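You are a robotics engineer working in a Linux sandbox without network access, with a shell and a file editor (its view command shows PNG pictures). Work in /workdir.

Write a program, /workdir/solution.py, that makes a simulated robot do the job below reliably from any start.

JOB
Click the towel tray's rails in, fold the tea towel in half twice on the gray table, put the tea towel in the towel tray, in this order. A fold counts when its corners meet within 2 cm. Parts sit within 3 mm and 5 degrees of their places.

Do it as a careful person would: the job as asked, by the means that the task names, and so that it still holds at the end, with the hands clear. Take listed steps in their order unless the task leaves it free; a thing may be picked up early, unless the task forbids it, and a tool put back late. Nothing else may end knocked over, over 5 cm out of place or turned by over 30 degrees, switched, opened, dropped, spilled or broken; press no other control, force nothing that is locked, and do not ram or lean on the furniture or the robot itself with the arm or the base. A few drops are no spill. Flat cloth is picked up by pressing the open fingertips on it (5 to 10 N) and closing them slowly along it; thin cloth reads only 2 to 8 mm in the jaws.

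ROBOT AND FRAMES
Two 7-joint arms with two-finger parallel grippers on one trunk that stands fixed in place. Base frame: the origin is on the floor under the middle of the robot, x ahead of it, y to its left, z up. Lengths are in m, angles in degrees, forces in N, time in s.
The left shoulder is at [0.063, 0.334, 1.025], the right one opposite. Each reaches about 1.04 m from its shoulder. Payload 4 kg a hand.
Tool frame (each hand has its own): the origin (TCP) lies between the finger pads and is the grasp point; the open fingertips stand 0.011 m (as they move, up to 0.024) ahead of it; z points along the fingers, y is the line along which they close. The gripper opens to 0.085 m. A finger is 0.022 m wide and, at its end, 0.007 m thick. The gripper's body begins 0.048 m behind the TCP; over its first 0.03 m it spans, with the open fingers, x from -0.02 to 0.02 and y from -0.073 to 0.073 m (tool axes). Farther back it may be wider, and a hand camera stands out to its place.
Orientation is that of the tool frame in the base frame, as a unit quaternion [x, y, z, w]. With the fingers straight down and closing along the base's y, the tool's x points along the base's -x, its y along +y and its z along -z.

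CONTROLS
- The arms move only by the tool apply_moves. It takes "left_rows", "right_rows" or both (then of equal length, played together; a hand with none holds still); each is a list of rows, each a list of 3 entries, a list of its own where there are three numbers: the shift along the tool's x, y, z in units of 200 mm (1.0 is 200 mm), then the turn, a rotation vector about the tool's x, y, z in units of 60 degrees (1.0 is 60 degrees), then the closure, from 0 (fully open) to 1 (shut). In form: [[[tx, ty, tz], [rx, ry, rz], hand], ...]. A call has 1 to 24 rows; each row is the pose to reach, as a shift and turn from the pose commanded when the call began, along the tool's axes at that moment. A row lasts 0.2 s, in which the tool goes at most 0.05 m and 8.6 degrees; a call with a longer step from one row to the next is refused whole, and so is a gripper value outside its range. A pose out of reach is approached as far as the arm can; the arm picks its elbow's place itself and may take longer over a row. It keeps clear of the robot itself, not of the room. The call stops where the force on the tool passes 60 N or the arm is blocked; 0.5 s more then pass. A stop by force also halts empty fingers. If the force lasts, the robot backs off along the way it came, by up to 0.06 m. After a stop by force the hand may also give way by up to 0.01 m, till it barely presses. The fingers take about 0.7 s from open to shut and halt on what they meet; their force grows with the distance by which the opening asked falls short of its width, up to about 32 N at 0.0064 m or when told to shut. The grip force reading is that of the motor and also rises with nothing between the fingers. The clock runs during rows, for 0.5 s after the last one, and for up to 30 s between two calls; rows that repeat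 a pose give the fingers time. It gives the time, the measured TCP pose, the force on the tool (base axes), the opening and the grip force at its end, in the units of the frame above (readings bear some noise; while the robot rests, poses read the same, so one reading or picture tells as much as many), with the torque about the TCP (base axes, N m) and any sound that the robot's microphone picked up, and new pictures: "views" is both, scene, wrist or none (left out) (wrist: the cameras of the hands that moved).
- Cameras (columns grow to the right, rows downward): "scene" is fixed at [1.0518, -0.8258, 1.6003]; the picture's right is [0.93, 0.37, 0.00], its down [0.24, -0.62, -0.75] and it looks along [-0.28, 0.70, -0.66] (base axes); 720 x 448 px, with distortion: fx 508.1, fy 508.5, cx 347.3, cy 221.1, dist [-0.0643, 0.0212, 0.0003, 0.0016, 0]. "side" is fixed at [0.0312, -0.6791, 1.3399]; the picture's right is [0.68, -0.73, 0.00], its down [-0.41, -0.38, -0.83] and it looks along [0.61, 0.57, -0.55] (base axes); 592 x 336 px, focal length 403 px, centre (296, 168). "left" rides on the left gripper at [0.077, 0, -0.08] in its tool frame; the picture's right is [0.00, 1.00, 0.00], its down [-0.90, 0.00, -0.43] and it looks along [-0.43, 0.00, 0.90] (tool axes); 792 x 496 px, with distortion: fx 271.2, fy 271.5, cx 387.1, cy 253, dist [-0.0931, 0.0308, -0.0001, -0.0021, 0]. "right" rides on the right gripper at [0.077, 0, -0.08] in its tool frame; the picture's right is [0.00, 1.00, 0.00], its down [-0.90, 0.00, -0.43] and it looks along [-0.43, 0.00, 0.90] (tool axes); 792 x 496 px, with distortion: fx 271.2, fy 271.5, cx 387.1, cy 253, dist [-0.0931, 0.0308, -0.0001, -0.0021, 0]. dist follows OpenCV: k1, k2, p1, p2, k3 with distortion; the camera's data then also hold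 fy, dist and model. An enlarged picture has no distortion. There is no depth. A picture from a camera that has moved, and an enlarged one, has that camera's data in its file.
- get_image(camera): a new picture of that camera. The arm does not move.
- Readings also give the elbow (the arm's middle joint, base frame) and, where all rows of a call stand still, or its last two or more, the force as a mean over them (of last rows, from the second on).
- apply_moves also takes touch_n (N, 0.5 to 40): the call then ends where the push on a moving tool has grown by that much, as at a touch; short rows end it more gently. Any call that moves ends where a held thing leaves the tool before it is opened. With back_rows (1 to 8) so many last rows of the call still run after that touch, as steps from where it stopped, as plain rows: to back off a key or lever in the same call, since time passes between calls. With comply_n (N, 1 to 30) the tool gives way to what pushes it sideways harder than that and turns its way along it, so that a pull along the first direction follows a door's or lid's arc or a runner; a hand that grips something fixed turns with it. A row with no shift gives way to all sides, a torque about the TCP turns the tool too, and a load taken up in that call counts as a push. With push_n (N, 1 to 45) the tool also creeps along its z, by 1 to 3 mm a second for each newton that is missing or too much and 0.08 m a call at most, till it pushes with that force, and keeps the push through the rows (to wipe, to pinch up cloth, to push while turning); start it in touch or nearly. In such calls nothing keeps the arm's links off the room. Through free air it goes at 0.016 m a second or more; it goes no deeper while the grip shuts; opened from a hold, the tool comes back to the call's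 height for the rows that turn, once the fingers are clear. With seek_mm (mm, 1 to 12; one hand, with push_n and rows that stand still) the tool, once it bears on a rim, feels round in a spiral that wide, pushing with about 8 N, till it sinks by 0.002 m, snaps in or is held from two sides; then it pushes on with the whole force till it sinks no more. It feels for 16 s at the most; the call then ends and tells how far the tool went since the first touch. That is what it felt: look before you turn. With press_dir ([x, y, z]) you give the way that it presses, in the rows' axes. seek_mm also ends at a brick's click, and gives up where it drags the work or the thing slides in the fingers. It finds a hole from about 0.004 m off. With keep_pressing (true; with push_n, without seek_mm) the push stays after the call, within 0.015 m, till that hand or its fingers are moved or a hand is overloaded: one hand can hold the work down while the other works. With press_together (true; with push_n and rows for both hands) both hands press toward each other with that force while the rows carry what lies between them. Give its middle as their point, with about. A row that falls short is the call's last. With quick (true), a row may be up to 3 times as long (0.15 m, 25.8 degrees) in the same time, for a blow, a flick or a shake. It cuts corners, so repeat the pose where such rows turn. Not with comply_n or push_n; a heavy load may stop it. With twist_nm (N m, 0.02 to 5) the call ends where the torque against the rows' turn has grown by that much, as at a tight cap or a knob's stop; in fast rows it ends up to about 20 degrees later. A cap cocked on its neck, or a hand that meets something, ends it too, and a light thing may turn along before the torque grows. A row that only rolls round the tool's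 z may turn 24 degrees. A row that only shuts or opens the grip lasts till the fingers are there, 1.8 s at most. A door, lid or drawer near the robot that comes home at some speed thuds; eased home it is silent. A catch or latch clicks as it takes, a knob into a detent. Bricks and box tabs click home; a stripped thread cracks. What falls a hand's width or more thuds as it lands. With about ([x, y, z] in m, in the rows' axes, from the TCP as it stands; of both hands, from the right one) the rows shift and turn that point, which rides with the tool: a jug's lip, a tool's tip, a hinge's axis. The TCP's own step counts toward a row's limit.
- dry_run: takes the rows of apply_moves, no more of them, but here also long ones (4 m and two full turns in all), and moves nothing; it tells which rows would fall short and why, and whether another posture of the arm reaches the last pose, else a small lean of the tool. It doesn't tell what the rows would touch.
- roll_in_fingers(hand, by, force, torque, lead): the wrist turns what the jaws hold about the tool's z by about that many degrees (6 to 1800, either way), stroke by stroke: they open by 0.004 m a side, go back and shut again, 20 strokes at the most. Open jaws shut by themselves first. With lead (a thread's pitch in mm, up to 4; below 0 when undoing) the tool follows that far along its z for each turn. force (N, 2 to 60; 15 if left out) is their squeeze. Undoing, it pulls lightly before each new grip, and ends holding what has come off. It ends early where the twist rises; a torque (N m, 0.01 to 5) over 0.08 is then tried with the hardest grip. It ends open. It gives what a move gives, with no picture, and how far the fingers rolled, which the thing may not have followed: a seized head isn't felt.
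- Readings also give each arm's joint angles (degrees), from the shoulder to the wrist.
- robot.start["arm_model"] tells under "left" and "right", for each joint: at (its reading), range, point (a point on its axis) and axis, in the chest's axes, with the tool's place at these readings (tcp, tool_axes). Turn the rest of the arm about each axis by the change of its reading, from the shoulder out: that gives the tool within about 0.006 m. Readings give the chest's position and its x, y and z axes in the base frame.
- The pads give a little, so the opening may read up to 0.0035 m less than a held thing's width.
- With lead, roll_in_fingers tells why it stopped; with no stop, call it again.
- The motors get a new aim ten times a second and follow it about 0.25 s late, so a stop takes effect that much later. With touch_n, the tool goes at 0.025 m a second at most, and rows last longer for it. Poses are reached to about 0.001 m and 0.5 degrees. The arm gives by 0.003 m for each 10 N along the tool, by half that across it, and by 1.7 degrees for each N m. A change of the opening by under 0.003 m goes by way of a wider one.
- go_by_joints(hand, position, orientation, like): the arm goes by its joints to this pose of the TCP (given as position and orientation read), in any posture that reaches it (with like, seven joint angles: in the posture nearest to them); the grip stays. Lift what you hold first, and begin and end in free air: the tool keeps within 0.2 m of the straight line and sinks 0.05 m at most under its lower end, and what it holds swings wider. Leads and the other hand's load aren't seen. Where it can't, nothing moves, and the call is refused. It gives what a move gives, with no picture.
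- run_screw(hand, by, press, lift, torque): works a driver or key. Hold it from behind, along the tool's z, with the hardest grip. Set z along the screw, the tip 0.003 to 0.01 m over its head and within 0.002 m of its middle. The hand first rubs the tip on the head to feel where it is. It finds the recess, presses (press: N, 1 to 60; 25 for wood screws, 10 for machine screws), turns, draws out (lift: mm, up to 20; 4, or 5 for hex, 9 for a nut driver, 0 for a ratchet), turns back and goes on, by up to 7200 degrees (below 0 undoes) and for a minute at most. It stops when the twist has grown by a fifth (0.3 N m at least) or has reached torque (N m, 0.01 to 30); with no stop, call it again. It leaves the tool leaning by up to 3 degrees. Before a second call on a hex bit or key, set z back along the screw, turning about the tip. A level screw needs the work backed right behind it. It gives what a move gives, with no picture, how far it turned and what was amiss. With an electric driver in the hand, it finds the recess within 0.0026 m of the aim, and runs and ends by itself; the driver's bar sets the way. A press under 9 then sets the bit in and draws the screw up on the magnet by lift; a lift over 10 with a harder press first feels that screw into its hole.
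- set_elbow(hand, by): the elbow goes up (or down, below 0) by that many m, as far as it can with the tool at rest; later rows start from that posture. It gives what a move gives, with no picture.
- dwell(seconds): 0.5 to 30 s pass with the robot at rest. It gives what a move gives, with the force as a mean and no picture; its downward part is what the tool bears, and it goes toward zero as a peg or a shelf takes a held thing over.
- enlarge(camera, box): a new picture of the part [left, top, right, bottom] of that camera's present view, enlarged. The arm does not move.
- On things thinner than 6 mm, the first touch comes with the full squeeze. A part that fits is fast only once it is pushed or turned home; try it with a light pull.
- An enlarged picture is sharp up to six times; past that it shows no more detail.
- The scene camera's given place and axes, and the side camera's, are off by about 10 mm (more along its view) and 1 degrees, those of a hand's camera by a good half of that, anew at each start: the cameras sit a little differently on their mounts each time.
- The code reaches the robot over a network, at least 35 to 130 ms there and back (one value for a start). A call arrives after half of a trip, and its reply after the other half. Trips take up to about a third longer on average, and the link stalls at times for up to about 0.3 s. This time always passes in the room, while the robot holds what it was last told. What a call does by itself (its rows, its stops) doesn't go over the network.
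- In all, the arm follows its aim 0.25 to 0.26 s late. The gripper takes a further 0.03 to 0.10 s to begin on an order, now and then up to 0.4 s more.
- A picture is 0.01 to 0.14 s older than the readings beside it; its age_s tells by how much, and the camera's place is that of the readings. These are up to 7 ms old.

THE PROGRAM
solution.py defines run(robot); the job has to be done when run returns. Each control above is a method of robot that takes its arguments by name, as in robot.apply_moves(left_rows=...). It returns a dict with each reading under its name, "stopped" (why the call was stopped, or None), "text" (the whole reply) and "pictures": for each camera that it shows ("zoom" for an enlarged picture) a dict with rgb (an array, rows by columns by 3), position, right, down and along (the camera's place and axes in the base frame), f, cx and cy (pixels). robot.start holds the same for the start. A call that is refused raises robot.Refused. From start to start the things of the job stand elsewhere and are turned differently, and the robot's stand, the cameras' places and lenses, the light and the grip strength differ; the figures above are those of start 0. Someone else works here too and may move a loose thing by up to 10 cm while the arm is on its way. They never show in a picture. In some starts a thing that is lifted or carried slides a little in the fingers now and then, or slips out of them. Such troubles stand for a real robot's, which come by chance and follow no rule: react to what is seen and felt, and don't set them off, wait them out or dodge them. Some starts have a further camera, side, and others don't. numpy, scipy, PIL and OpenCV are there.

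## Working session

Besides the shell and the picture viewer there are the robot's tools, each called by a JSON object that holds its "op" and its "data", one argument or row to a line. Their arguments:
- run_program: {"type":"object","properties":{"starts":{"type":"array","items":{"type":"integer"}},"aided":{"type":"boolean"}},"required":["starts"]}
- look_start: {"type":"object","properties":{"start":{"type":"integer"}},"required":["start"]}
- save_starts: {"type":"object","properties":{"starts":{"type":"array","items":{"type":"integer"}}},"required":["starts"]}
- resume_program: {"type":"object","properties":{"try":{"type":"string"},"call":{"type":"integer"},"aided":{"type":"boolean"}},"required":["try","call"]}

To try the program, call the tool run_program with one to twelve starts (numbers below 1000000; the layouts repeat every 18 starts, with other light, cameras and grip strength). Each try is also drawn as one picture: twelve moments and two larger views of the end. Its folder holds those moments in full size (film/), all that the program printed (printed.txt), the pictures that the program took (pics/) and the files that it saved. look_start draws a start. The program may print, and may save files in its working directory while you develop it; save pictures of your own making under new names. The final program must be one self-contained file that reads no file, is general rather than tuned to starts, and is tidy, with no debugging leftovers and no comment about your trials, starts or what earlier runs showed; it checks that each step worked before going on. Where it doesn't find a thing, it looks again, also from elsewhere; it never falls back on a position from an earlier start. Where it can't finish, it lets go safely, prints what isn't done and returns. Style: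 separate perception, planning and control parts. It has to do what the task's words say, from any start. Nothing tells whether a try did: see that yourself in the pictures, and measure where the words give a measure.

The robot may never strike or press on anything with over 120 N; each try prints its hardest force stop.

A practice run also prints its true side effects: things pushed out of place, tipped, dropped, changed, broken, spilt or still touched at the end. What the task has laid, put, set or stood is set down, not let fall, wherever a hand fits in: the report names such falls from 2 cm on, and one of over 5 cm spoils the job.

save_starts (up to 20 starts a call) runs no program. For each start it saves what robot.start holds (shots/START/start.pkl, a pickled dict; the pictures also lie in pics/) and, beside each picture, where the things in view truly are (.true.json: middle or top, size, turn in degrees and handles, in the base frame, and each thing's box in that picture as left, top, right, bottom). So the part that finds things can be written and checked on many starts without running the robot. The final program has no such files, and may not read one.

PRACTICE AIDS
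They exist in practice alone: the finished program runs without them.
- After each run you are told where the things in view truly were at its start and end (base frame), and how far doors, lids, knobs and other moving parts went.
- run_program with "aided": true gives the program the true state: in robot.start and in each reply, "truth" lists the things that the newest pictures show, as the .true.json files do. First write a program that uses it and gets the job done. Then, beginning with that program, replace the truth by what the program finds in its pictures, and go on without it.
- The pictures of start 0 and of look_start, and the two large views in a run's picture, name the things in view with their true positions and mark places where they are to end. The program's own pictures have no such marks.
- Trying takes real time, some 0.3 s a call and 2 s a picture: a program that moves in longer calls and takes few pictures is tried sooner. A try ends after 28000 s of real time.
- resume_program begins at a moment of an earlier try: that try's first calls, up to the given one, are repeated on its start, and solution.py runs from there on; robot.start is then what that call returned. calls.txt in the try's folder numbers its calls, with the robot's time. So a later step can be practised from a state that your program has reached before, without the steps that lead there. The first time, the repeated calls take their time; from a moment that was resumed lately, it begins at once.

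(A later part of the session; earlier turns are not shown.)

```bash
cd /workdir && cat src/00_head.py src/10_geom.py src/20_view.py src/60_ctl.py src/70_bench.py src/90_run.py
```

```text
"""Assemble the towel tray, fold the tea towel twice and lay it in the tray.

The file has four parts: perception (pictures to poses), planning (poses to grasps and paths),
control (paths to robot calls) and the job itself, which checks each step before the next.
Lengths are in metres, angles in degrees and forces in newtons, in the robot's base frame.
"""
import itertools
from contextlib import suppress
from dataclasses import dataclass, replace

import cv2
import numpy as np
from scipy import ndimage
from scipy.optimize import least_squares
from scipy.spatial.transform import Rotation

# Dimensions of the things.
TABLE_Z = 0.74
RAIL_THICKNESS, RAIL_HEIGHT = 0.012, 0.034
SHORT, LONG = 0.20, 0.28
TRAY_HALF = np.array([0.16, 0.135])
TRAY_FLOOR, TRAY_RIM = 0.009, 0.015
SLOT_INSET, SLOT_WALL = 0.009, 0.0036
TOWEL = np.array([0.476, 0.336])
STRIPE = 0.011

UP = np.array([0.0, 0.0, 1.0])


def heading(angle):
    """The level unit vector that points at this angle."""
    return np.array([np.cos(np.radians(angle)), np.sin(np.radians(angle))])


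def angle_of(vector):
    return np.degrees(np.arctan2(vector[1], vector[0]))


def wrap(angle, period=360.0):
    return (angle + period / 2) % period - period / 2


def norm(vector):
    return np.linalg.norm(vector, axis=-1)


def unit(vector):
    return vector / np.maximum(norm(vector), 1e-12)[..., None]


def above(xy, height):
    """The point at this height over a place on the table."""
    return np.array([xy[0], xy[1], TABLE_Z + height])


@dataclass(frozen=True)
class Box:
    """A box: its middle and heading, half sizes, heights over the table, and how steeply it climbs ahead."""
    xy: np.ndarray
    yaw: float
    half: np.ndarray
    foot: float
    top: float
    slope: float = 0.0

    @property
    def axes(self):
        return np.array([heading(self.yaw), heading(self.yaw + 90)])

    @property
    def length(self):
        return 2 * self.half[0]

    @property
    def centre(self):
        return above(self.xy, (self.foot + self.top) / 2)

    def at(self, along, across=0.0):
        return self.xy + np.array([along, across]) @ self.axes

    def distance(self, points):
        """Signed level distance from points to the footprint."""
        excess = np.abs((np.asarray(points)[..., :2] - self.xy) @ self.axes.T) - self.half
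        return norm(np.maximum(excess, 0)) + np.minimum(excess.max(axis=-1), 0)

    def shifted(self, step):
        return replace(self, xy=self.xy + step[:2], yaw=self.yaw + step[2])


# ---------------------------------------------------------------------------------------------
# Perception
# ---------------------------------------------------------------------------------------------

class View:
    """A picture with its camera, and the colour classes of its pixels."""

    def __init__(self, picture, finger_gap=None, mount_error=np.zeros(6)):
        self.given_origin = np.array(picture["position"], float)
        self.given_axes = np.array([picture["right"], picture["down"], picture["along"]], float)
        self.matrix = np.array([[picture["f"], 0, picture["cx"]],
                                [0, picture.get("fy", picture["f"]), picture["cy"]], [0, 0, 1]], float)
        self.distortion = np.array(picture.get("dist", np.zeros(5)), float)
        self.correct(mount_error)
        self.colour = self._balanced(np.asarray(picture["rgb"], np.float32))
        smooth = cv2.GaussianBlur(self.colour, (0, 0), 0.8)
        self.hue, self.saturation, self.value = cv2.split(cv2.cvtColor(smooth, cv2.COLOR_RGB2HSV))
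        self.clear = np.ones(self.hue.shape, bool) if finger_gap is None else ~self._fingers(finger_gap)

    def correct(self, mount_error):
        """Apply the camera's shift and turn on its mount, both in the camera's own axes."""
        self.origin = self.given_origin + mount_error[:3] @ self.given_axes
        self.axes = Rotation.from_rotvec(mount_error[3:], degrees=True).as_matrix().T @ self.given_axes

    def _balanced(self, rgb):
        """Scale the colours so that the gray table reads (1, 1, 1)."""
        x, y = np.meshgrid(np.linspace(0.52, 0.92, 40), np.linspace(-0.5, 0.45, 95))
        pixels, seen = self.project(np.stack([x, y, np.full_like(x, TABLE_Z)], -1), rgb.shape)
        samples = rgb[pixels[seen][:, 1].astype(int), pixels[seen][:, 0].astype(int)]
        samples = samples[(samples.min(axis=1) > 0.72 * samples.max(axis=1)) & (samples.max(axis=1) > 85)]
        if len(samples) < 30:
            samples = rgb.reshape(-1, 3)
        level = samples.mean(axis=1, keepdims=True) + 1
        return rgb / (np.median(samples / level, axis=0) * np.median(level)).astype(np.float32)

    def _fingers(self, gap):
        """The pixels that the hand's own fingers may cover."""
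        v, u = np.indices(self.hue.shape)
        x = np.abs(u - self.matrix[0, 2]) / self.matrix[0, 0]
        y = (v - self.matrix[1, 2]) / self.matrix[1, 1]
        return y > np.where(x < 5 * gap - 0.14, 0.55, 0.09 + 0.58 * np.maximum(x - 5 * gap - 0.13, 0))

    @property
    def dark_wood(self):
        hue = wrap(self.hue)
        return (hue > -10) & (hue < 28.5) & (self.saturation > np.interp(hue, [16, 28], [0.12, 0.18]))

    @property
    def light_wood(self):
        return (self.hue >= 28.5) & (self.hue < 62) & (self.saturation > 0.2)

    @property
    def greenness(self):
        """About 1 on the towel's green, and 0 on gray, white and wood."""
        red, green, blue = cv2.split(cv2.GaussianBlur(self.colour, (0, 0), 0.7))
        return np.clip((green - red) / (green + 0.1) / 0.3, 0, 1) * (green > blue - 0.02)

    def project(self, points, shape=None):
        """Pixels of these points, and which of them lie within the picture."""
        rows, columns = (shape or self.colour.shape)[:2]
        local = (points - self.origin) @ self.axes.T
        depth = np.maximum(local[..., 2], 1e-3)
        x, y = local[..., 0] / depth, local[..., 1] / depth
        r2 = x * x + y * y
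        k1, k2, p1, p2, k3 = self.distortion
        gain = 1 + r2 * (k1 + r2 * (k2 + r2 * k3))
        u = self.matrix[0, 0] * (x * gain + 2 * p1 * x * y + p2 * (r2 + 2 * x * x)) + self.matrix[0, 2]
        v = self.matrix[1, 1] * (y * gain + 2 * p2 * x * y + p1 * (r2 + 2 * y * y)) + self.matrix[1, 2]
        seen = (local[..., 2] > 0.01) & (u >= 1) & (u <= columns - 2) & (v >= 1) & (v <= rows - 2)
        return np.clip(np.stack([u, v], -1), -1e4, 1e4).astype(np.float32), seen

    def sight_lines(self, pixels):
        """Directions through these pixels, in the camera's axes."""
        flat = cv2.undistortPointsIter(np.asarray(pixels, float).reshape(-1, 1, 2), self.matrix,
                                       self.distortion, None, None, (3, 40, 1e-6)).reshape(-1, 2)
        return np.column_stack([flat, np.ones(len(flat))])

    def meet(self, lines, height):
        """Where sight lines cross the level at this height over the table."""
        rays = lines @ self.axes
        reach = (TABLE_Z + height - self.origin[2]) / np.minimum(rays[:, 2], -1e-3)
        return self.origin[:2] + rays[:, :2] * reach[:, None]

    def sample(self, image, points):
        """The image's values at these points, and where they can be trusted."""
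        pixels, seen = self.project(points)
        seen &= cv2.remap(self.clear.astype(np.uint8), pixels, None, cv2.INTER_NEAREST) > 0
        return cv2.remap(image.astype(np.float32), pixels, None, cv2.INTER_LINEAR), seen

    def covered(self, boxes, margin):
        """The pixels that these boxes cover when grown by a margin."""
        mask = np.zeros(self.hue.shape, np.uint8)
        for box in boxes:
            cuts = np.linspace(-1, 1, 9) * (box.half[0] + margin)
            for ends in zip(cuts, cuts[1:]):
                pixels, seen = self.project(np.array([above(box.at(along, side * (box.half[1] + margin)), height)
                                                      for along in ends for side in (-1, 1)
                                                      for height in (box.foot, box.top)]))
                if seen.any():
                    cv2.fillConvexPoly(mask, np.round(cv2.convexHull(pixels)).astype(np.int32), 1)
        return mask > 0

    def outline(self, mask):
        """Sight lines along the border between a wooden thing and the bare table, finer than a pixel."""
        contours, _ = cv2.findContours(mask.astype(np.uint8), cv2.RETR_LIST, cv2.CHAIN_APPROX_NONE)
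        contours = [contour[:, 0] for contour in contours if len(contour) > 60]
        if not contours:
            return np.zeros((0, 3))
        pixels = np.concatenate(contours)[:30000]
        rise_v, rise_u = np.gradient(cv2.GaussianBlur(mask.astype(np.float32), (0, 0), 1.5))
        outward = -unit(np.column_stack([rise[pixels[:, 1], pixels[:, 0]] for rise in (rise_u, rise_v)]))
        steps = np.arange(-3.5, 4.6, 0.25)
        probes = (pixels[:, None] + outward[:, None] * steps[:, None]).astype(np.float32)
        warmth = cv2.remap(cv2.GaussianBlur(self.colour[..., 0] - self.colour[..., 2], (0, 0), 0.6),
                           probes, None, cv2.INTER_LINEAR)
        clear = cv2.remap(self.clear.astype(np.uint8), probes, None, cv2.INTER_NEAREST).all(axis=1)
        inside, outside = warmth[:, :4].mean(axis=1), warmth[:, -4:].mean(axis=1)
        good = clear & (np.abs(outside) < 0.06) & (inside - outside > 0.08)
        if not good.any():
            return np.zeros((0, 3))
        share = (warmth[good] - outside[good, None]) / (inside - outside)[good, None]
        offset = steps[0] - 0.125 + 0.25 * np.clip((share - 0.2) / 0.4, 0, 1).sum(axis=1)
        return self.sight_lines(pixels[good] + outward[good] * offset[:, None])

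    def misses(self, lines, boxes):
        """By how much each sight line passes by the nearest of these boxes (below zero: through it)."""
        return np.min([box.distance(self.meet(lines, height)) for box in boxes
                       for height in np.linspace(box.foot, box.top, 2 + int((box.top - box.foot) / 0.004))], axis=0)


# ---------------------------------------------------------------------------------------------
# Control
# ---------------------------------------------------------------------------------------------

class Trouble(Exception):
    """A step did not work out."""


class Arms:
    """Moves the hands through poses given in the base frame, and reads their senses."""

    ROWS_PER_CALL = 24
    ROW_TURN = 8.0
    RELAXED = {"left": [30, 15, 30, 100, 0, 40, 0], "right": [0, 15, 0, 100, 0, 40, 0]}
    SIDEWAYS = {hand: [-6, 34, 1, 112, 51, -60, 59] for hand in HANDS}

    def __init__(self, robot):
        self.robot = robot
        self.reading = robot.start
        self.aim = {hand: self.pose(hand) for hand in HANDS}
        self.opening = {hand: 0.0 if self.reading[f"{hand}_gripper_force"] > 5 else self.gap(hand) for hand in HANDS}
        self.mount_error = {hand: np.zeros(6) for hand in HANDS}
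        self.posture = {hand: self.RELAXED for hand in HANDS}
        self.clicks = 0

    def pose(self, hand):
        return Pose(np.array(self.reading[f"{hand}_position"], float),
                    Rotation.from_quat(self.reading[f"{hand}_orientation"]).as_matrix())

    def gap(self, hand):
        return self.reading[f"{hand}_finger_gap"]

    def force(self, hand):
        return np.array(self.reading[f"{hand}_force"], float)

    def elbow_swing(self, hand):
        return elbow_swing(hand, self.pose(hand), np.array(self.reading[f"{hand}_elbow"], float))

    def wound_up(self, hand):
        return np.abs(np.subtract(self.reading[f"{hand}_joint angles"], self.RELAXED[hand])[::2]).max() > 30

    def _call(self, control, **arguments):
        try:
            reply = getattr(self.robot, control)(**arguments)
        except self.robot.Refused as refusal:
            raise Trouble(f"the robot refused a call ({refusal})") from refusal
        self.clicks += "snap" in reply["text"]
        return reply

    def look(self, camera, masked=True):
        picture = self._call("get_image", camera=camera)["pictures"][camera]
        if camera not in HANDS:
            return View(picture)
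        return View(picture, self.gap(camera) if masked else None, self.mount_error[camera])

    def assume(self, hand, pose, posture):
        """Go to a pose by the joints, ending as near as can be to the joint angles of a posture."""
        self.reading = self._call(
            "go_by_joints", hand=hand, position=pose.position.tolist(),
            orientation=Rotation.from_matrix(pose.axes).as_quat().tolist(), like=posture[hand])
        self.aim[hand], self.posture[hand] = self.pose(hand), posture

    def unwind(self, hand, pose):
        self.assume(hand, pose, self.RELAXED)

    def raise_elbow(self, hand):
        self.reading = self._call("set_elbow", hand=hand, by=0.2)

    def play(self, tracks, **options):
        """Run (pose, opening) rows for one or both hands. Tells whether they all ran to their end."""
        for first in range(0, len(next(iter(tracks.values()))), self.ROWS_PER_CALL):
            parts = {hand: track[first:first + self.ROWS_PER_CALL] for hand, track in tracks.items()}
            rows = {f"{hand}_rows": [self._row(hand, *step) for step in part] for hand, part in parts.items()}
            self.reading = self._call("apply_moves", **rows, **options)
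            cut_short = bool(self.reading["stopped"]) or "out of reach" in self.reading["text"]
            for hand, part in parts.items():
                self.aim[hand], self.opening[hand] = part[-1]
                if cut_short or "push_n" in options or "comply_n" in options:
                    self.aim[hand] = self._aim_under_load(hand)
            if cut_short:
                return False
        return True

    def _row(self, hand, pose, opening):
        aim = self.aim[hand]
        return [((pose.position - aim.position) @ aim.axes / 0.2).tolist(), (aim.turn_to(pose) / 60).tolist(),
                float(np.clip(1 - opening / FULL_OPENING, 0, 1))]

    def _aim_under_load(self, hand):
        """The commanded pose, told from the measured one and from how far the arm gives way."""
        pose, force = self.pose(hand), self.force(hand)
        return pose.moved(-pose.axes @ (force @ pose.axes * [1.5e-4, 1.5e-4, 3e-4])) if norm(force) > 2.5 else pose

    def try_move(self, paths, step=0.04, opening=None, rest=0, **options):
        """Lead the hands through their lists of poses in step, and hold still for `rest` rows."""
        tracks = {hand: [] for hand in paths}
        last = {hand: self.aim[hand] for hand in paths}
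        for goals in zip(*paths.values()):
            count = max(max(norm(goal.position - last[hand].position) / step,
                            norm(last[hand].turn_to(goal)) / self.ROW_TURN) for hand, goal in zip(paths, goals))
            count = max(1, int(np.ceil(count)))
            for hand, goal in zip(paths, goals):
                width = self.opening[hand] if opening is None else opening
                tracks[hand] += [(last[hand].toward(goal, (row + 1) / count), width) for row in range(count)]
                last[hand] = goal
        return self.play({hand: track + track[-1:] * rest for hand, track in tracks.items()}, **options)

    def move(self, paths, **options):
        if not self.try_move(paths, **options):
            raise Trouble(self.reading["stopped"] or "a pose was out of reach")

    def place(self, hand, *poses, **options):
        """Move one hand and take out what it misses its last pose by."""
        self.move({hand: poses}, rest=2, **options)
        for _ in range(2):
            self.aim[hand] = self.pose(hand)
            if norm(self.aim[hand].position - poses[-1].position) < 0.0004 \
                    and norm(self.aim[hand].turn_to(poses[-1])) < 0.15:
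                break
            self.move({hand: poses[-1:]}, rest=1)

    def grip(self, hands, opening, rows=1, rest=0, **options):
        """Take the fingers to this opening, spread over so many rows."""
        return self.play({hand: [(self.aim[hand], width) for width in
                                 [*np.linspace(self.opening[hand], opening, rows + 1)[1:], *[opening] * rest]]
                          for hand in hands}, **options)

    def press_along(self, tracks, force, **options):
        """Run rows while pushing down with this force."""
        down = unit(sum(-UP @ self.aim[hand].axes for hand in tracks))
        return self.play(tracks, push_n=force, press_dir=down.tolist(), **options)

    def press(self, hand, force, rows, **options):
        return self.press_along({hand: [(self.aim[hand], self.opening[hand])] * rows}, force, **options)

    def withdraw(self, goals):
        """Take empty hands out of the work. Cloth that slides off the fingers halts them on the way."""
        paths = {hand: [drawn_in(hand, goal)] for hand, goal in goals.items()}
        if not self.try_move(paths, step=0.02):
            self.move(paths, step=0.02)

    def rise(self, hands, height=0.05):
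        self.withdraw({hand: self.aim[hand].raised(height) for hand in hands})


# ---------------------------------------------------------------------------------------------
# The job
# ---------------------------------------------------------------------------------------------

class Bench:
    """Takes the cameras round the table and keeps what they found."""

    FREE_HEIGHT = TABLE_Z + 0.11

    def __init__(self, arms):
        self.arms = arms
        self.table = None
        self.tray = None
        self.filled_seats = set()
        self.rails, self.strays = [], []
        self.missed = None
        self.cloth = np.zeros(MAP.xy.shape[:2], bool)

    def _routes(self, goals):
        """Paths over everything on the table, and the least room that they leave between the arms."""
        paths = {}
        for hand, goal in goals.items():
            start = self.arms.aim[hand]
            ends = [drawn_in(hand, pose.raised(max(0, self.FREE_HEIGHT - pose.position[2]))) for pose in (start, goal)]
            paths[hand] = [*swing(hand, *ends), goal]
        rooms = [clearance({**self.arms.aim, **dict(zip(paths, poses))}) for poses in zip(*paths.values())]
        return paths, min(rooms[1:]) - min(0.04, clearance(self.arms.aim), rooms[-1] if len(goals) > 1 else 1)

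    def mind_the_wall(self, hands):
        if "left" in hands and self.arms.elbow_swing("left") > 8:
            self.arms.raise_elbow("left")

    def travel(self, goals, opening=None, rest=0):
        """Take empty hands to their goals. An arm that would be in the way steps aside."""
        self.mind_the_wall(goals)
        paths, room = self._routes(goals)
        if room < -0.005:
            self.park(*(HANDS if len(goals) > 1 else [other_hand(*goals)]))
            paths, _ = self._routes(goals)
        self.arms.move(paths, step=0.045, opening=opening, rest=rest)

    def _stand_down(self):
        """Hands that work from the sides draw back, rise, and go home by the joints."""
        arms = self.arms
        hands = [hand for hand in HANDS if arms.posture[hand] is arms.SIDEWAYS]
        if hands:
            arms.withdraw({hand: arms.aim[hand].backed(0.06) for hand in hands})
            arms.rise(hands, 0.08)
            arms.move({hand: [sideways_pose(hand)] for hand in hands})
        for hand in hands:
            arms.unwind(hand, parking_pose(hand))

    def park(self, *hands):
        self._stand_down()
        goals = {hand: parking_pose(hand) for hand in hands
                 if norm(self.arms.aim[hand].position - parking_pose(hand).position) > 0.02}
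        if len(goals) == 1 and self._routes(goals)[1] < -0.005:
            goals = {hand: parking_pose(hand) for hand in HANDS}
        if goals:
            self.arms.move(self._routes(goals)[0], step=0.045)
        for hand, pose in goals.items():
            if self.arms.wound_up(hand):
                self.arms.unwind(hand, pose)

    def clear_hands(self):
        """Open the fingers a little and take both hands up and away, as far as that can be done."""
        for hand in HANDS:
            if self.arms.opening[hand] < 0.02:
                with suppress(Trouble):
                    self.arms.grip([hand], self.arms.gap(hand) + 0.024, rows=3)
        for hand in sorted(HANDS, key=lambda hand: -self.arms.aim[hand].position[2]):
            with suppress(Trouble):
                self.park(hand)

    def come_down(self, places, opening, height=0.007):
        """Bring the fingertips to just over their places, given as (xy, axes)."""
        poses = {hand: touching(xy, height, axes, opening) for hand, (xy, axes) in places.items()}
        self.travel({hand: pose.raised(0.055) for hand, pose in poses.items()}, opening=opening)
        self.mind_the_wall(places)
        self.arms.move({hand: [pose.raised(0.006), pose] for hand, pose in poses.items()}, step=0.013)

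    def drag(self, strokes, step=0.01, opening=0.0, height=0.007):
        """Press the fingertips on what lies at the strokes' starts and draw it along the table."""
        arms = self.arms
        self.come_down({hand: (start, axes) for hand, (start, _, axes) in strokes.items()}, opening, height)
        rows = min(18, 1 + int(max(norm(end - start) for start, end, _ in strokes.values()) / step))
        shares = [*np.zeros(5), *np.linspace(0, 1, rows + 1)]
        arms.press_along({hand: [(arms.aim[hand].moved(share * np.append(end - start, 0)), opening) for share in shares]
                          for hand, (start, end, _) in strokes.items()}, 5.5)
        arms.rise(strokes)

    def view_from(self, hand, pose):
        self.travel({hand: pose}, opening=FULL_OPENING, rest=3)
        return self.arms.look(hand)

    def prepare(self):
        """Find the tray, and learn from it how the hands' cameras sit."""
        for hand in HANDS:
            self.arms.unwind(hand, parking_pose(hand).moved([0, -0.08 if hand == "left" else 0, 0]))
        for _ in range(3):
            if self._calibrate():
                return
        raise Trouble("the tray could not be measured")

    def _calibrate(self):
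        self.park("left")
        self.locate_tray(afresh=True)
        stations = {"right": [((-0.01, 0.14), 0), ((0, 0.12), 90), ((-0.02, 0), 0), ((0, -0.1), -90), ((-0.01, -0.14), 0)],
                    "left": [((-0.02, 0.3), 0), ((-0.02, 0.08), -80), ((-0.03, 0.1), 0)]}
        for hand, offsets in stations.items():
            views = [self.view_from(hand, viewing_pose(hand, self.tray.xy + offset, 0.265, yaw=yaw))
                     for offset, yaw in offsets]
            error, tray, misfit = find_mount_error(views, self.tray, tray_known=hand == "left")
            if misfit > 0.0012 or norm(error[:3]) > 0.025:
                return False
            self.arms.mount_error[hand] = error
            if hand == "right":
                self.tray = tray
                self.park(hand)
        return True

    def locate_tray(self, afresh=False):
        """Measure the tray from above; look for it from elsewhere if it is not where it was."""
        for attempt in range(5):
            if attempt or afresh:
                sight = self.arms.look("scene") if attempt < 2 else \
                    self.view_from("right", viewing_pose("right", np.array([0.66, 0.2 * attempt - 0.85]), 0.42))
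                self.tray = find_tray(sight) or self.tray
            if self.tray is not None:
                view = self.view_from("right", viewing_pose("right", self.tray.xy - [0.01, 0], 0.28))
                rough = find_tray(view)
                if rough is not None:
                    centred = norm(rough.xy - self.tray.xy) < 0.04
                    self.tray, quality = measure_tray(view, rough, len(self.filled_seats) == 4)
                    if centred and (quality > 0.6 or afresh):
                        return view
        raise Trouble("the tray was not found")

    def locate_tray_from_left(self):
        """Measure the assembled tray while the right hand is full."""
        for offset in ([-0.02, 0.28], [0.02, 0.22]):
            view = self.view_from("left", viewing_pose("left", self.tray.xy + offset, 0.36))
            tray, quality = measure_tray(view, find_tray(view) or self.tray, railed=True)
            if quality > 0.6:
                self.tray = tray
                self.park("left")
                return
        raise Trouble("the tray was not found")

    def survey(self):
        """Look over the whole table for the rails and the towel."""
        self.park("left")
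        views = [self.locate_tray()]
        views.append(self.view_from("right", viewing_pose("right", np.array([0.68, self.tray.xy[1] + 0.2]), 0.33)))
        self.park("right")
        views += [self.view_from("left", viewing_pose("left", np.array(xy), 0.33, self.table))
                  for xy in ((0.53, 0.06), (0.68, 0.0), (0.68, 0.2), (0.68, 0.37))]
        area = self.table.area if self.table else MAP.xy[..., 0] < 0.93
        standing = find_standing_rails(views, area & (self.tray.distance(MAP.xy) > 0), self.fitted)
        self.rails = [rail for rail in standing if not (self.missed and alongside(rail, self.missed))]
        self.missed = None
        self.table = self.table or find_table(views, self.rails + [self.tray])
        self.strays = find_stray_rails(views, self.table.area, self.rails + self.fitted)
        del self.strays[max(0, 4 - len(self.rails + self.fitted)):]
        self.cloth = ndimage.binary_fill_holes(ndimage.binary_closing(
            MAP.carve(views, [ndimage.maximum_filter(view.greenness, 9) > 0.5 for view in views], [0.01]), iterations=4))

    def measure_strays(self):
        """Look at each fallen rail from both sides, to tell how high it lies."""
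        measured = []
        for rough in self.strays:
            hand = "left" if rough.xy[1] > 0 else "right"
            self.park(other_hand(hand))
            views = [self.view_from(hand, viewing_pose(hand, rough.at(0, offset) - [0.03, 0], 0.28, self.table))
                     for offset in (-0.15, -0.05, 0.05, 0.15)]
            measured.append(measure_stray_rail(views, rough, self.rails_besides(rough)))
        self.strays = [rail for rail in measured if rail is not None]
        if not self.strays:
            raise Trouble("a fallen rail could not be measured")

    @property
    def fitted(self):
        return [seats(self.tray)[index] for index in self.filled_seats]

    def rails_besides(self, rail):
        return [other for other in self.rails + self.strays + self.fitted if other is not rail]

    def forget(self, rail):
        self.rails, self.strays = ([other for other in rails if other is not rail] for rails in (self.rails, self.strays))

    def heights(self):
        """How high things stand on the map."""
        heights = np.where(self.cloth, 0.06, 0.0)
        for box in tray_solid(self.tray) + self.rails_besides(None):
            heights = np.maximum(heights, box.top * (box.distance(MAP.xy) < 0))
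        return heights


def run(robot):
    bench = Bench(Arms(robot))
    left_to_do = "the rails are not all clicked in, and the towel is neither folded nor in the tray"
    try:
        bench.prepare()
        TrayAssembly(bench).run()
        left_to_do = "the rails are in, but the towel does not lie folded twice in the tray"
        TowelFolding(bench).run()
        print("Done: the rails are clicked in and the towel lies in the tray, folded twice.")
    except Trouble as trouble:
        print(f"Not done: {left_to_do} ({trouble}).")
    bench.clear_hands()
```

```bash
cd /workdir && cat dev/harness.py dev/t_all.py dev/t_tug.py dev/tw.py; cat mk mkt tws sp
```

```text
import time as _time, json as _json, builtins as _b
_LOG=open('log.txt','w',buffering=1); _T0=_time.time()
np.set_printoptions(precision=4,suppress=True,linewidth=200)
def log(*a): _b.print(*a,file=_LOG)
def print(*a,**k): log('##',*a); _b.print(*a,**k)
class Spy:
    def __init__(s,r): s._r=r; s.start=r.start; s.Refused=r.Refused; s.n=0; s.truth=r.start.get('truth'); s.npic=0
    def __getattr__(s,name):
        def call(**kw):
            try: rep=getattr(s._r,name)(**kw)
            except s._r.Refused as e: s.n+=1; log(s.n,name,'REFUSED',e); raise
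            s.n+=1
            if name in('get_image','enlarge'):
                import pickle
                p=dict(next(iter(rep['pictures'].values()))); p['cam']=kw['camera']; p['truth']=rep.get('truth')
                p['rgb']=cv2.imencode('.jpg',p['rgb'][:,:,::-1],[1,97,cv2.IMWRITE_JPEG_SAMPLING_FACTOR,cv2.IMWRITE_JPEG_SAMPLING_FACTOR_444])[1]
                p['mount']=_ARMS[0].mount_error.get(kw['camera'],np.zeros(6)) if _ARMS else np.zeros(6)
                if _ARMS and kw['camera'] in HANDS: p['gap']=_ARMS[0].gap(kw['camera']); q=_ARMS[0].pose(kw['camera']); p['tool']=(q.position,q.axes)
                pickle.dump(p,open(f"p{s.n:03d}_{kw['camera']}.pkl",'wb'))
                t=''
                if rep.get('truth'):
                    s.truth=rep['truth']
                    for x in s.truth:
                        if x['name']=='tea towel': t=f"towel {x['own_corners']} open {x['lies_open']} top {x['top_z']} "+str({k:v for k,v in x.items() if k not in ('name','centre','corners','own_corners','lies_open','top_z')} or '')
                if t==getattr(s,'_t',None): t=''
                else: s._t=t
                log(s.n,name,kw['camera'],t)
            elif 'time' in rep:
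                hs=[h for h in HANDS if h+'_rows' in kw or kw.get('hand')==h]
                o={k:v for k,v in kw.items() if not k.endswith('rows') and k not in('press_dir','position','orientation','like','hand')}
                ex=[l[:150] for l in rep['text'].split('\n') if not l.startswith(('left_','right_','chest','time','left joints','right joints','stops so'))]
                log(s.n,f"t={rep['time']:.0f}/{_time.time()-_T0:.0f}",o or '',' | '.join(f"{h[0].upper()} {rep[h+'_position']} F{rep[h+'_force']} g{rep[h+'_finger_gap']} J{[int(j) for j in rep[h+'_joint angles']]}".replace(', ',',') for h in hs),ex or '')
            return rep
        if name.startswith('_'): raise AttributeError(name)
        return call
_ARMS=[]
_ai=Arms.__init__
def _ai2(s,r): _ai(s,r); _ARMS[:]=[s]
Arms.__init__=_ai2
_bs=Bench.survey
def _bs2(s):
    _bs(s); import pickle
    pickle.dump((s.arms.mount_error,(s.table.front,s.table.left),(s.tray.xy,s.tray.yaw)),open('state.pkl','wb'))
    f=lambda r:f"({r.xy[0]:.3f},{r.xy[1]:.3f},{r.yaw:.0f},{r.length})"
    log('SURVEY',s.table,'tray',s.tray.xy,round(s.tray.yaw,1),s.filled_seats,'stand',*map(f,s.rails),'stray',*map(f,s.strays))
Bench.survey=_bs2
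_TF=[]
_tf=TowelFolding.__init__
def _tf2(s,b): _tf(s,b); _TF[:]=[s]
TowelFolding.__init__=_tf2
def FOLDS(): return {'_fold_lengthwise':0,'_turn_strip':1,'_fold_across':1}.get(getattr(_TF[0].step,'__name__',''),2)
_bite=TowelHandling.take_corners
def _bite2(s,sheet):
    try: return _bite(s,sheet)
    finally: s.arms.look('left'); log('JAWS',[s.arms.gap(h) for h in HANDS])
TowelHandling.take_corners=_bite2
_run=run
def run(robot): _run(Spy(robot))
def tug(t,sheet,goal,pair,inset=0.007,extra=0.008):
    st=[]
    for c,o in (pair,pair[::-1]):
        u=unit(goal[c]-goal[o]); near=sheet.outline[norm(sheet.outline-sheet.corners[c])<0.07]
        inward = unit(unit(goal[c - 1] - goal[c]) + unit(goal[c - 3] - goal[c]))
        tip=near[np.argmax(norm(near-sheet.middle))]; start=sheet.inside(tip,inset)
        end=goal[c]+inward*norm(start-tip)+u*extra; st.append((start,end))
    log('tug',st); t._drag(st,0.012)
def see(t):
    s=t.hands.look(t._ahead(0.213),0.43); print(np.array([s.span(*p) for p in EDGES]).round(3),round(s.raggedness(),3),[x['lies_open'] for x in t.arms.robot.truth if x['name']=='tea towel']); return s
def run(robot):
    robot,arms,bench=setup(robot,STATE); t=TowelFolding(bench); goal=rectangle(t._ahead(0.203),TOWEL)
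    for pair in ((0,1),(1,2),(3,2),(0,1),(1,2)):
        tug(t,see(t),goal,pair)
    see(t)
def setup(robot,state):
    import pickle
    robot=Spy(robot); a=Arms(robot); b=Bench(a)
    m,t,tr=pickle.loads(bytes.fromhex(state))
    a.mount_error=m; b.table=Table(*t); b.tray=tray_at(*tr)
    return robot,a,b
def corners(robot):
    return np.array([x for x in robot.truth if x['name']=='tea towel'][0]['own_corners'])
def tip_len(opening): return 0.024-0.013*(opening/FULL_OPENING)**2.3
def tip_pose(xy,h,axes,opening=0.0):
    low=-np.clip(axes[2,0]*8,-1,1)*0.011
    return Pose(above(xy,h)-axes@[low,0,tip_len(opening)],axes)
def lean_axes(hand,xys,yaw=None,h=0.06,least=0):
    out=angle_of(np.mean(xys,axis=0)-SHOULDER[hand][:2]); yaw=out if yaw is None else yaw
    for lean in range(least,56,2):
        ax=hand_axes(yaw,lean)
        if all(within_reach(hand,tip_pose(xy,z,ax),0.005) for xy in xys for z in (0,h)): break
    return ax
def top(b,y=0.08,x=0.64,h=0.36):
    b.travel({'right':parking_pose('right'),'left':viewing_pose('left',np.array([x,y]),h)},opening=FULL_OPENING,rest=3)
    return b.arms.look('left')
def push(a,tracks,n):
    h=next(iter(tracks))
    return a.play(tracks,push_n=n,press_dir=(-UP@a.aim[h].axes).tolist())
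def drag2(b,moves,n=4,step=0.012,opening=0.0):
    a=b.arms; yaw={h:angle_of(np.mean(m,axis=0)-SHOULDER[h][:2]) for h,m in moves.items()}
    for lean in range(0,56,2):
        ax={h:hand_axes(yaw[h],lean) for h in moves}
        if all(within_reach(h,tip_pose(xy,z,ax[h]),0.005) for h,m in moves.items() for xy in m for z in (0,0.06)): break
    log('lean',lean)
    b.travel({h:tip_pose(m[0],0.05,ax[h]) for h,m in moves.items()},opening=opening)
    a.move({h:[tip_pose(m[0],0.008,ax[h])] for h,m in moves.items()},step=0.012)
    cnt=int(min(19,max(norm(m[1]-m[0]) for m in moves.values())/step+1))
    push(a,{h:[(a.aim[h].moved(np.append(m[1]-m[0],0)*s),opening) for s in [0]*5+list(np.arange(1,cnt+1)/cnt)] for h,m in moves.items()},n)
    a.move({h:[a.aim[h].raised(0.04)] for h in moves})
def hold(b,h,xy,n=8,least=0):
    a=b.arms; ax=lean_axes(h,[xy],least=least)
    b.travel({h:tip_pose(xy,0.05,ax)},opening=0.0)
    a.move({h:[tip_pose(xy,0.008,ax)]},step=0.012)
    a.press(h,n,rows=6,keep_pressing=True)
def rise(a,*hs,d=0.05): a.move({h:[a.aim[h].raised(d)] for h in hs},step=0.02)
def ins(c,i,d=0.018): return c[i]+d*unit(c.mean(0)-c[i])
def zoom(robot,cam,xyz,half=0.12):
    v=View(robot.start['pictures'][cam]) if cam in robot.start.get('pictures',{}) and cam not in HANDS else None
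    if v is None:
        if cam not in _CAMS: _CAMS[cam]=View(next(iter(robot._r.get_image(camera=cam)['pictures'].values()))); robot.n+=1
        v=_CAMS[cam]
    p,_=v.project(np.array(xyz,float)); r=v.matrix[0,0]*half/norm(np.array(xyz)-v.origin); H,W=v.hue.shape
    robot.enlarge(camera=cam,box=[int(max(0,p[0]-r)),int(max(0,p[1]-r*.7)),int(min(W,p[0]+r)),int(min(H,p[1]+r*.7))])
_CAMS={}
def pinch(b,spec,n=6,rows=8):
    # spec: hand -> (xy, axes, opening)
    a=b.arms
    for h,(xy,ax,op) in spec.items(): a.opening[h]=op
    b.travel({h:tip_pose(xy,0.05,ax,op) for h,(xy,ax,op) in spec.items()})
    a.move({h:[tip_pose(xy,0.01,ax,op)] for h,(xy,ax,op) in spec.items()},step=0.012,rest=1)
    for h,(xy,ax,op) in spec.items():
        push(a,{h:[(a.aim[h],w) for w in [op]*6+list(np.linspace(op,0,rows+1)[1:])+[0,0]]},n)
def arc(p,q,ax0,ax1,peak,end=0.008,n=12):
    out=[]
    for s in np.linspace(0,1,n+1)[1:]:
        t=(1-np.cos(np.pi*s))/2*0.5+0.5*s
        ax=Pose(np.zeros(3),ax0).toward(Pose(np.zeros(3),ax1),t).axes
        out.append(tip_pose(p+(q-p)*t,peak*np.sin(np.pi*s)+end*s,ax))
    return out
def pinch(b,spec,n=6,rows=8):
    # spec: hand -> (xy, axes, opening, final xy)
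    a=b.arms
    for h,(xy,ax,op,e) in spec.items(): a.opening[h]=op
    b.travel({h:tip_pose(xy,0.05,ax,op) for h,(xy,ax,op,e) in spec.items()})
    a.move({h:[tip_pose(xy,0.012,ax,op)] for h,(xy,ax,op,e) in spec.items()},step=0.012,rest=1)
    for h,(xy,ax,op,e) in spec.items():
        push(a,{h:[(a.aim[h].moved(np.append(e-xy,0)*(1-w/op)),w) for w in [op]*6+list(np.linspace(op,0,rows+1)[1:])+[0,0]]},n)
def tent(p,q,y0,y1,l0,l1,end=0.006,n=12,bulge=0.15,slack=0.0):
    out=[]; R=norm(q-p)/2
    for s in np.linspace(0,1,n+1)[1:]:
        z=(R-slack)*((1-bulge)*(1-abs(2*s-1))+bulge*np.sqrt(1-(2*s-1)**2))
        t=np.clip((s-0.1)/0.8,0,1)
        out.append(tip_pose(p+(q-p)*s,z+end*s,hand_axes(y0+(y1-y0)*t,l0+(l1-l0)*t)))
    return out
def release(a,outs,op=0.03,wipe=0.04):
    a.play({h:[(a.aim[h].moved(np.append(u,0)*w/2),w) for w in np.linspace(0,op,6)[1:]]+[(a.aim[h].moved(np.append(u,0)*(op/2+w)),op) for w in np.linspace(0,wipe,7)] for h,u in outs.items()})
    rise(a,*outs)
def lay_(P,axs,L,u,run=0.05,end=0.006,n=10):
    # P: hand->xy of the hang point; bottom edge touches, then hands go along u
    out={}
    for h in P:
        pts=[(0,L+0.012),(run*0.5,L-0.008),(run,L-0.025)]+[(run+(L-0.025-end)*s,(L-0.025)*(1-s)+end*s) for s in np.linspace(0,1,n+1)[1:]]
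        out[h]=[tip_pose(P[h]+u*d,z,axs[h]) for d,z in pts]
    return out
def push(a,tracks,n):
    return a.play(tracks,push_n=n,press_dir=unit(sum(-UP@a.aim[h].axes for h in tracks)).tolist())
def pinch2(b,P,ax,op,n=6,rows=8):
    a=b.arms
    b.travel({h:tip_pose(P[h],0.05,ax[h],op) for h in P},opening=op)
    a.move({h:[tip_pose(P[h],0.01,ax[h],op)] for h in P},step=0.012,rest=1)
    push(a,{h:[(a.aim[h],w) for w in [op]*6+list(np.linspace(op,0,rows+1)[1:])+[0,0]] for h in P},n)
class Bar:
    """two hands as one rigid thing: frame at mid tips, yaw = direction from right to left hand"""
    def __init__(s,a,hands=HANDS,yaw=None):
        tips={h:a.aim[h].point([0,0,TIP]) for h in hands}; s.mid=np.mean(list(tips.values()),axis=0); s.mid[2]=TABLE_Z+0.003
        s.yaw=angle_of(tips['left']-tips['right']) if yaw is None else yaw; s.p=dict((h,a.aim[h]) for h in hands)
    def at(s,xy,z,yaw,roll=0):
        R=turning(roll*np.append(heading(yaw),0))@turning((yaw-s.yaw)*UP)
        return {h:Pose(above(xy,z)+R@(p.position-s.mid),R@p.axes) for h,p in s.p.items()}
    def path(s,keys):
        ps=[s.at(k[:2],*k[2:]) for k in keys]
        return {h:[p[h] for p in ps] for h in s.p}
def dense(keys,n=4):
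    keys=np.array(keys,float); return [a+(b-a)*s for a,b in zip(keys,keys[1:]) for s in np.linspace(0,1,n+1)[1:]]
def edge_axes(h,roll,lam):
    s=1 if h=='left' else -1
    return turning(np.array([0,-roll,0.]))@hand_axes(-90*s,lam)
def edge_pose(h,p,roll,lam):
    ax=edge_axes(h,roll,lam); return Pose(np.array(p)-ax@[0,0,0.013],ax)
def bar_path(keys,half,lam):
    return {h:[edge_pose(h,[k[0],k[1]+s*half,TABLE_Z+k[2]],k[3],lam) for k in keys] for h,s in (('left',1),('right',-1))}
def pinch1(t,h,xy,ax,op=0.045):
    a=t.arms
    t._come_down({h:(xy,ax)},op)
    a.press_along({h:[(a.aim[h],w) for w in [op]*5+list(np.linspace(op,0,10))+[0,0]]},6)
def shape(robot,tag,cam='scene',at=None,half=0.2):
    if at is None: robot.get_image(camera=cam)
    else: zoom(robot,cam,at,half)
    c=corners(robot); _b.print(tag,'max',int(1000*max(norm(p-q) for p in c for q in c)),'0-1',np.round((c[0]-c[1])*1000).astype(int),'2-1',np.round((c[2]-c[1])*1000).astype(int),'3-0',np.round((c[3]-c[0])*1000).astype(int),'gaps',[_ARMS[0].gap(h) for h in HANDS])
#!/bin/bash
# mk < test code : sources + logging harness + test code
cd /workdir; cat src/*.py dev/harness.py - > solution.py; python -c "import solution"
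#!/bin/bash
# mkt RUNDIR < test code : towel test with the state of that run
cd /workdir; (cat dev/tw.py; python -c "print('STATE=%r'%open('runs/$1/state.pkl','rb').read().hex())"; cat) | ./mk
#!/usr/bin/env python
import sys,re,ast,numpy as np
for r in sys.argv[1:]:
    L=open(f'/workdir/runs/{r}/log.txt').read().split('\n'); c=None; out=[]; n=0; pulls=[]; last=''
    for l in L:
        m=re.search(r'towel (\[\[.*\]\]) open (\S+)',l)
        if m: c=np.array(ast.literal_eval(m[1])); op=m[2]
        if 'get_image' in l: k=l.split()[0]
        if l.startswith('pull'): pulls.append(re.sub(r'[^0-9]','',l[4:])+('s' if 'sweep' in l else '')+('!' if 'False' in l else ''))
        if l.startswith(('JAWS','far')): out.append('\n     '+l.replace(' ','')+('' if c is None else ' true '+str(np.round(c*1000).astype(int).tolist()).replace(' ','')))
        if l.startswith('match'): out.append('m%.2f'%float(l.split()[-1]))
        if l.startswith('## Towel'): out.append('\n  '+l)
        if l.startswith('sheet'):
            f=int(l.split()[1]); sp=re.search(r'\]\] (\[.*)',l)[1]
            if c is None: t=''
            elif f==0: t='open '+op
            elif f==1: D=np.linalg.norm(c[:,None]-c,axis=2)+np.eye(4); t='gap %d'%(1000*D.min(1).max())
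            else: t='gap %d '%(1000*np.linalg.norm(c[:,None]-c,axis=2).max())+str(np.round((c-c[1])*1000).astype(int).tolist()).replace(' ','')
            s=f'\n  p{k} f{f} {sp} {t}'
            if f==0: last=s
            else:
                if last: out.append('\n  '+' '.join(pulls)+last); last=''; pulls=[]
                out.append(s)
    print(r,*out,' '.join(pulls),last)
#!/usr/bin/env python
# sp cols width RUN:i,j,k ... : the i-th spreading looks of runs
import sys,re; sys.path.insert(0,'/workdir/dev')
from lib import *
ims=[];names=[]
for a in sys.argv[3:]:
    r,n=a.split(':'); L=open(f'/workdir/runs/{r}/log.txt').read().split('\n'); ks=[int(L[i-1].split()[0]) for i,l in enumerate(L) if l.startswith('sheet 0')]
    for i in (range(len(ks)) if n=='' else map(int,n.split(','))):
        v=view(glob.glob(f'/workdir/runs/{r}/p{ks[i]:03d}_*.pkl')[0]); ims.append(ortho(v,0.42,0.95,-0.32,0.38)); names.append(f'{r[4:]}:{i} p{ks[i]}')
mo.mont(ims,int(sys.argv[1]),int(sys.argv[2]),'/workdir/v/m.png',names)
```

```bash
cd /workdir && ls runs | tail -30 && for r in runs/061_*; do echo $r $(grep -c '^pull' $r/log.txt) $(grep '^pull' $r/log.txt | sed 's/[^0-9s]//g' | tr '\n' ' '); done; cat runs/075_start9/printed.txt | head; ./sp 3 520 075_start9:
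```

```text
059_start3
059_start6
059_start8
060_start15
061_start0
061_start10
061_start11
061_start12
061_start13
061_start14
061_start15
061_start16
061_start17
061_start5
061_start7
061_start9
062_start15
063_start15
064_start15
065_start15
066_start15
067_start15
068_start15
069_start15
070_start15
071_start15
072_start15
073_start15
074_start9
075_start9
runs/061_start0 17 01 32 12 01 s03 01 32 12 01 32 s12 32 01 32 s12 32 01
runs/061_start10 14 01 32 12 01 s03 01 32 s12 32 01 32 s12 32 01
runs/061_start11 7 32 01 12 32 s12 32 01
runs/061_start12 45 01 32 12 01 s03 01 32 01 s12 32 01 32 s12 01 32 s03 32 01 32 s12 32 01 32 s03 32 01 32 s12 32 01 32 s03 32 01 32 s03 32 01 32 s12 32 01 32 s12 01
runs/061_start13 16 01 32 12 01 32 s03 32 01 32 s12 32 01 32 s03 32 01
runs/061_start14 13 01 32 12 01 s03 01 32 12 01 32 s12 32 01
runs/061_start15 2 01 32
runs/061_start16 48 01 32 12 01 s03 01 32 12 s12 32 01 32 s12 32 01 32 s03 32 01 32 s12 01 32 01 12 32 01 32 01 32 01 32 01 32 01 32 01 32 01 32 02 01 32 01 32 01 32 01
runs/061_start17 34 01 32 12 01 32 s03 01 32 s12 32 01 02 13 32 s12 32 01 32 s03 32 01 32 s03 32 01 32 32 s03 32 01 32 s12 01 32
runs/061_start5 19 01 32 12 01 32 s12 32 01 12 32 02 s03 32 01 32 s03 32 01 32
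runs/061_start7 9 01 32 12 s01 12 03 32 12 13
runs/061_start9 48 01 32 12 01 s03 01 32 01 s12 32 01 12 32 s03 32 01 32 s12 32 01 32 s12 32 01 32 s03 32 01 32 s12 32 01 32 s03 32 01 32 s03 32 01 32 s12 32 01 32 s12 01 32
[0.414 0.444 0.321 0.34 ] 0.02 [0.88]
[0.476 0.446 0.306 0.34 ] 0.033 [0.92]
[0.472 0.443 0.33  0.337] 0.02 [0.93]
[0.47  0.447 0.319 0.339] 0.022 [0.93]
[0.482 0.444 0.33  0.34 ] 0.021 [0.95]
[0.475 0.447 0.333 0.338] 0.022 [0.93]
```

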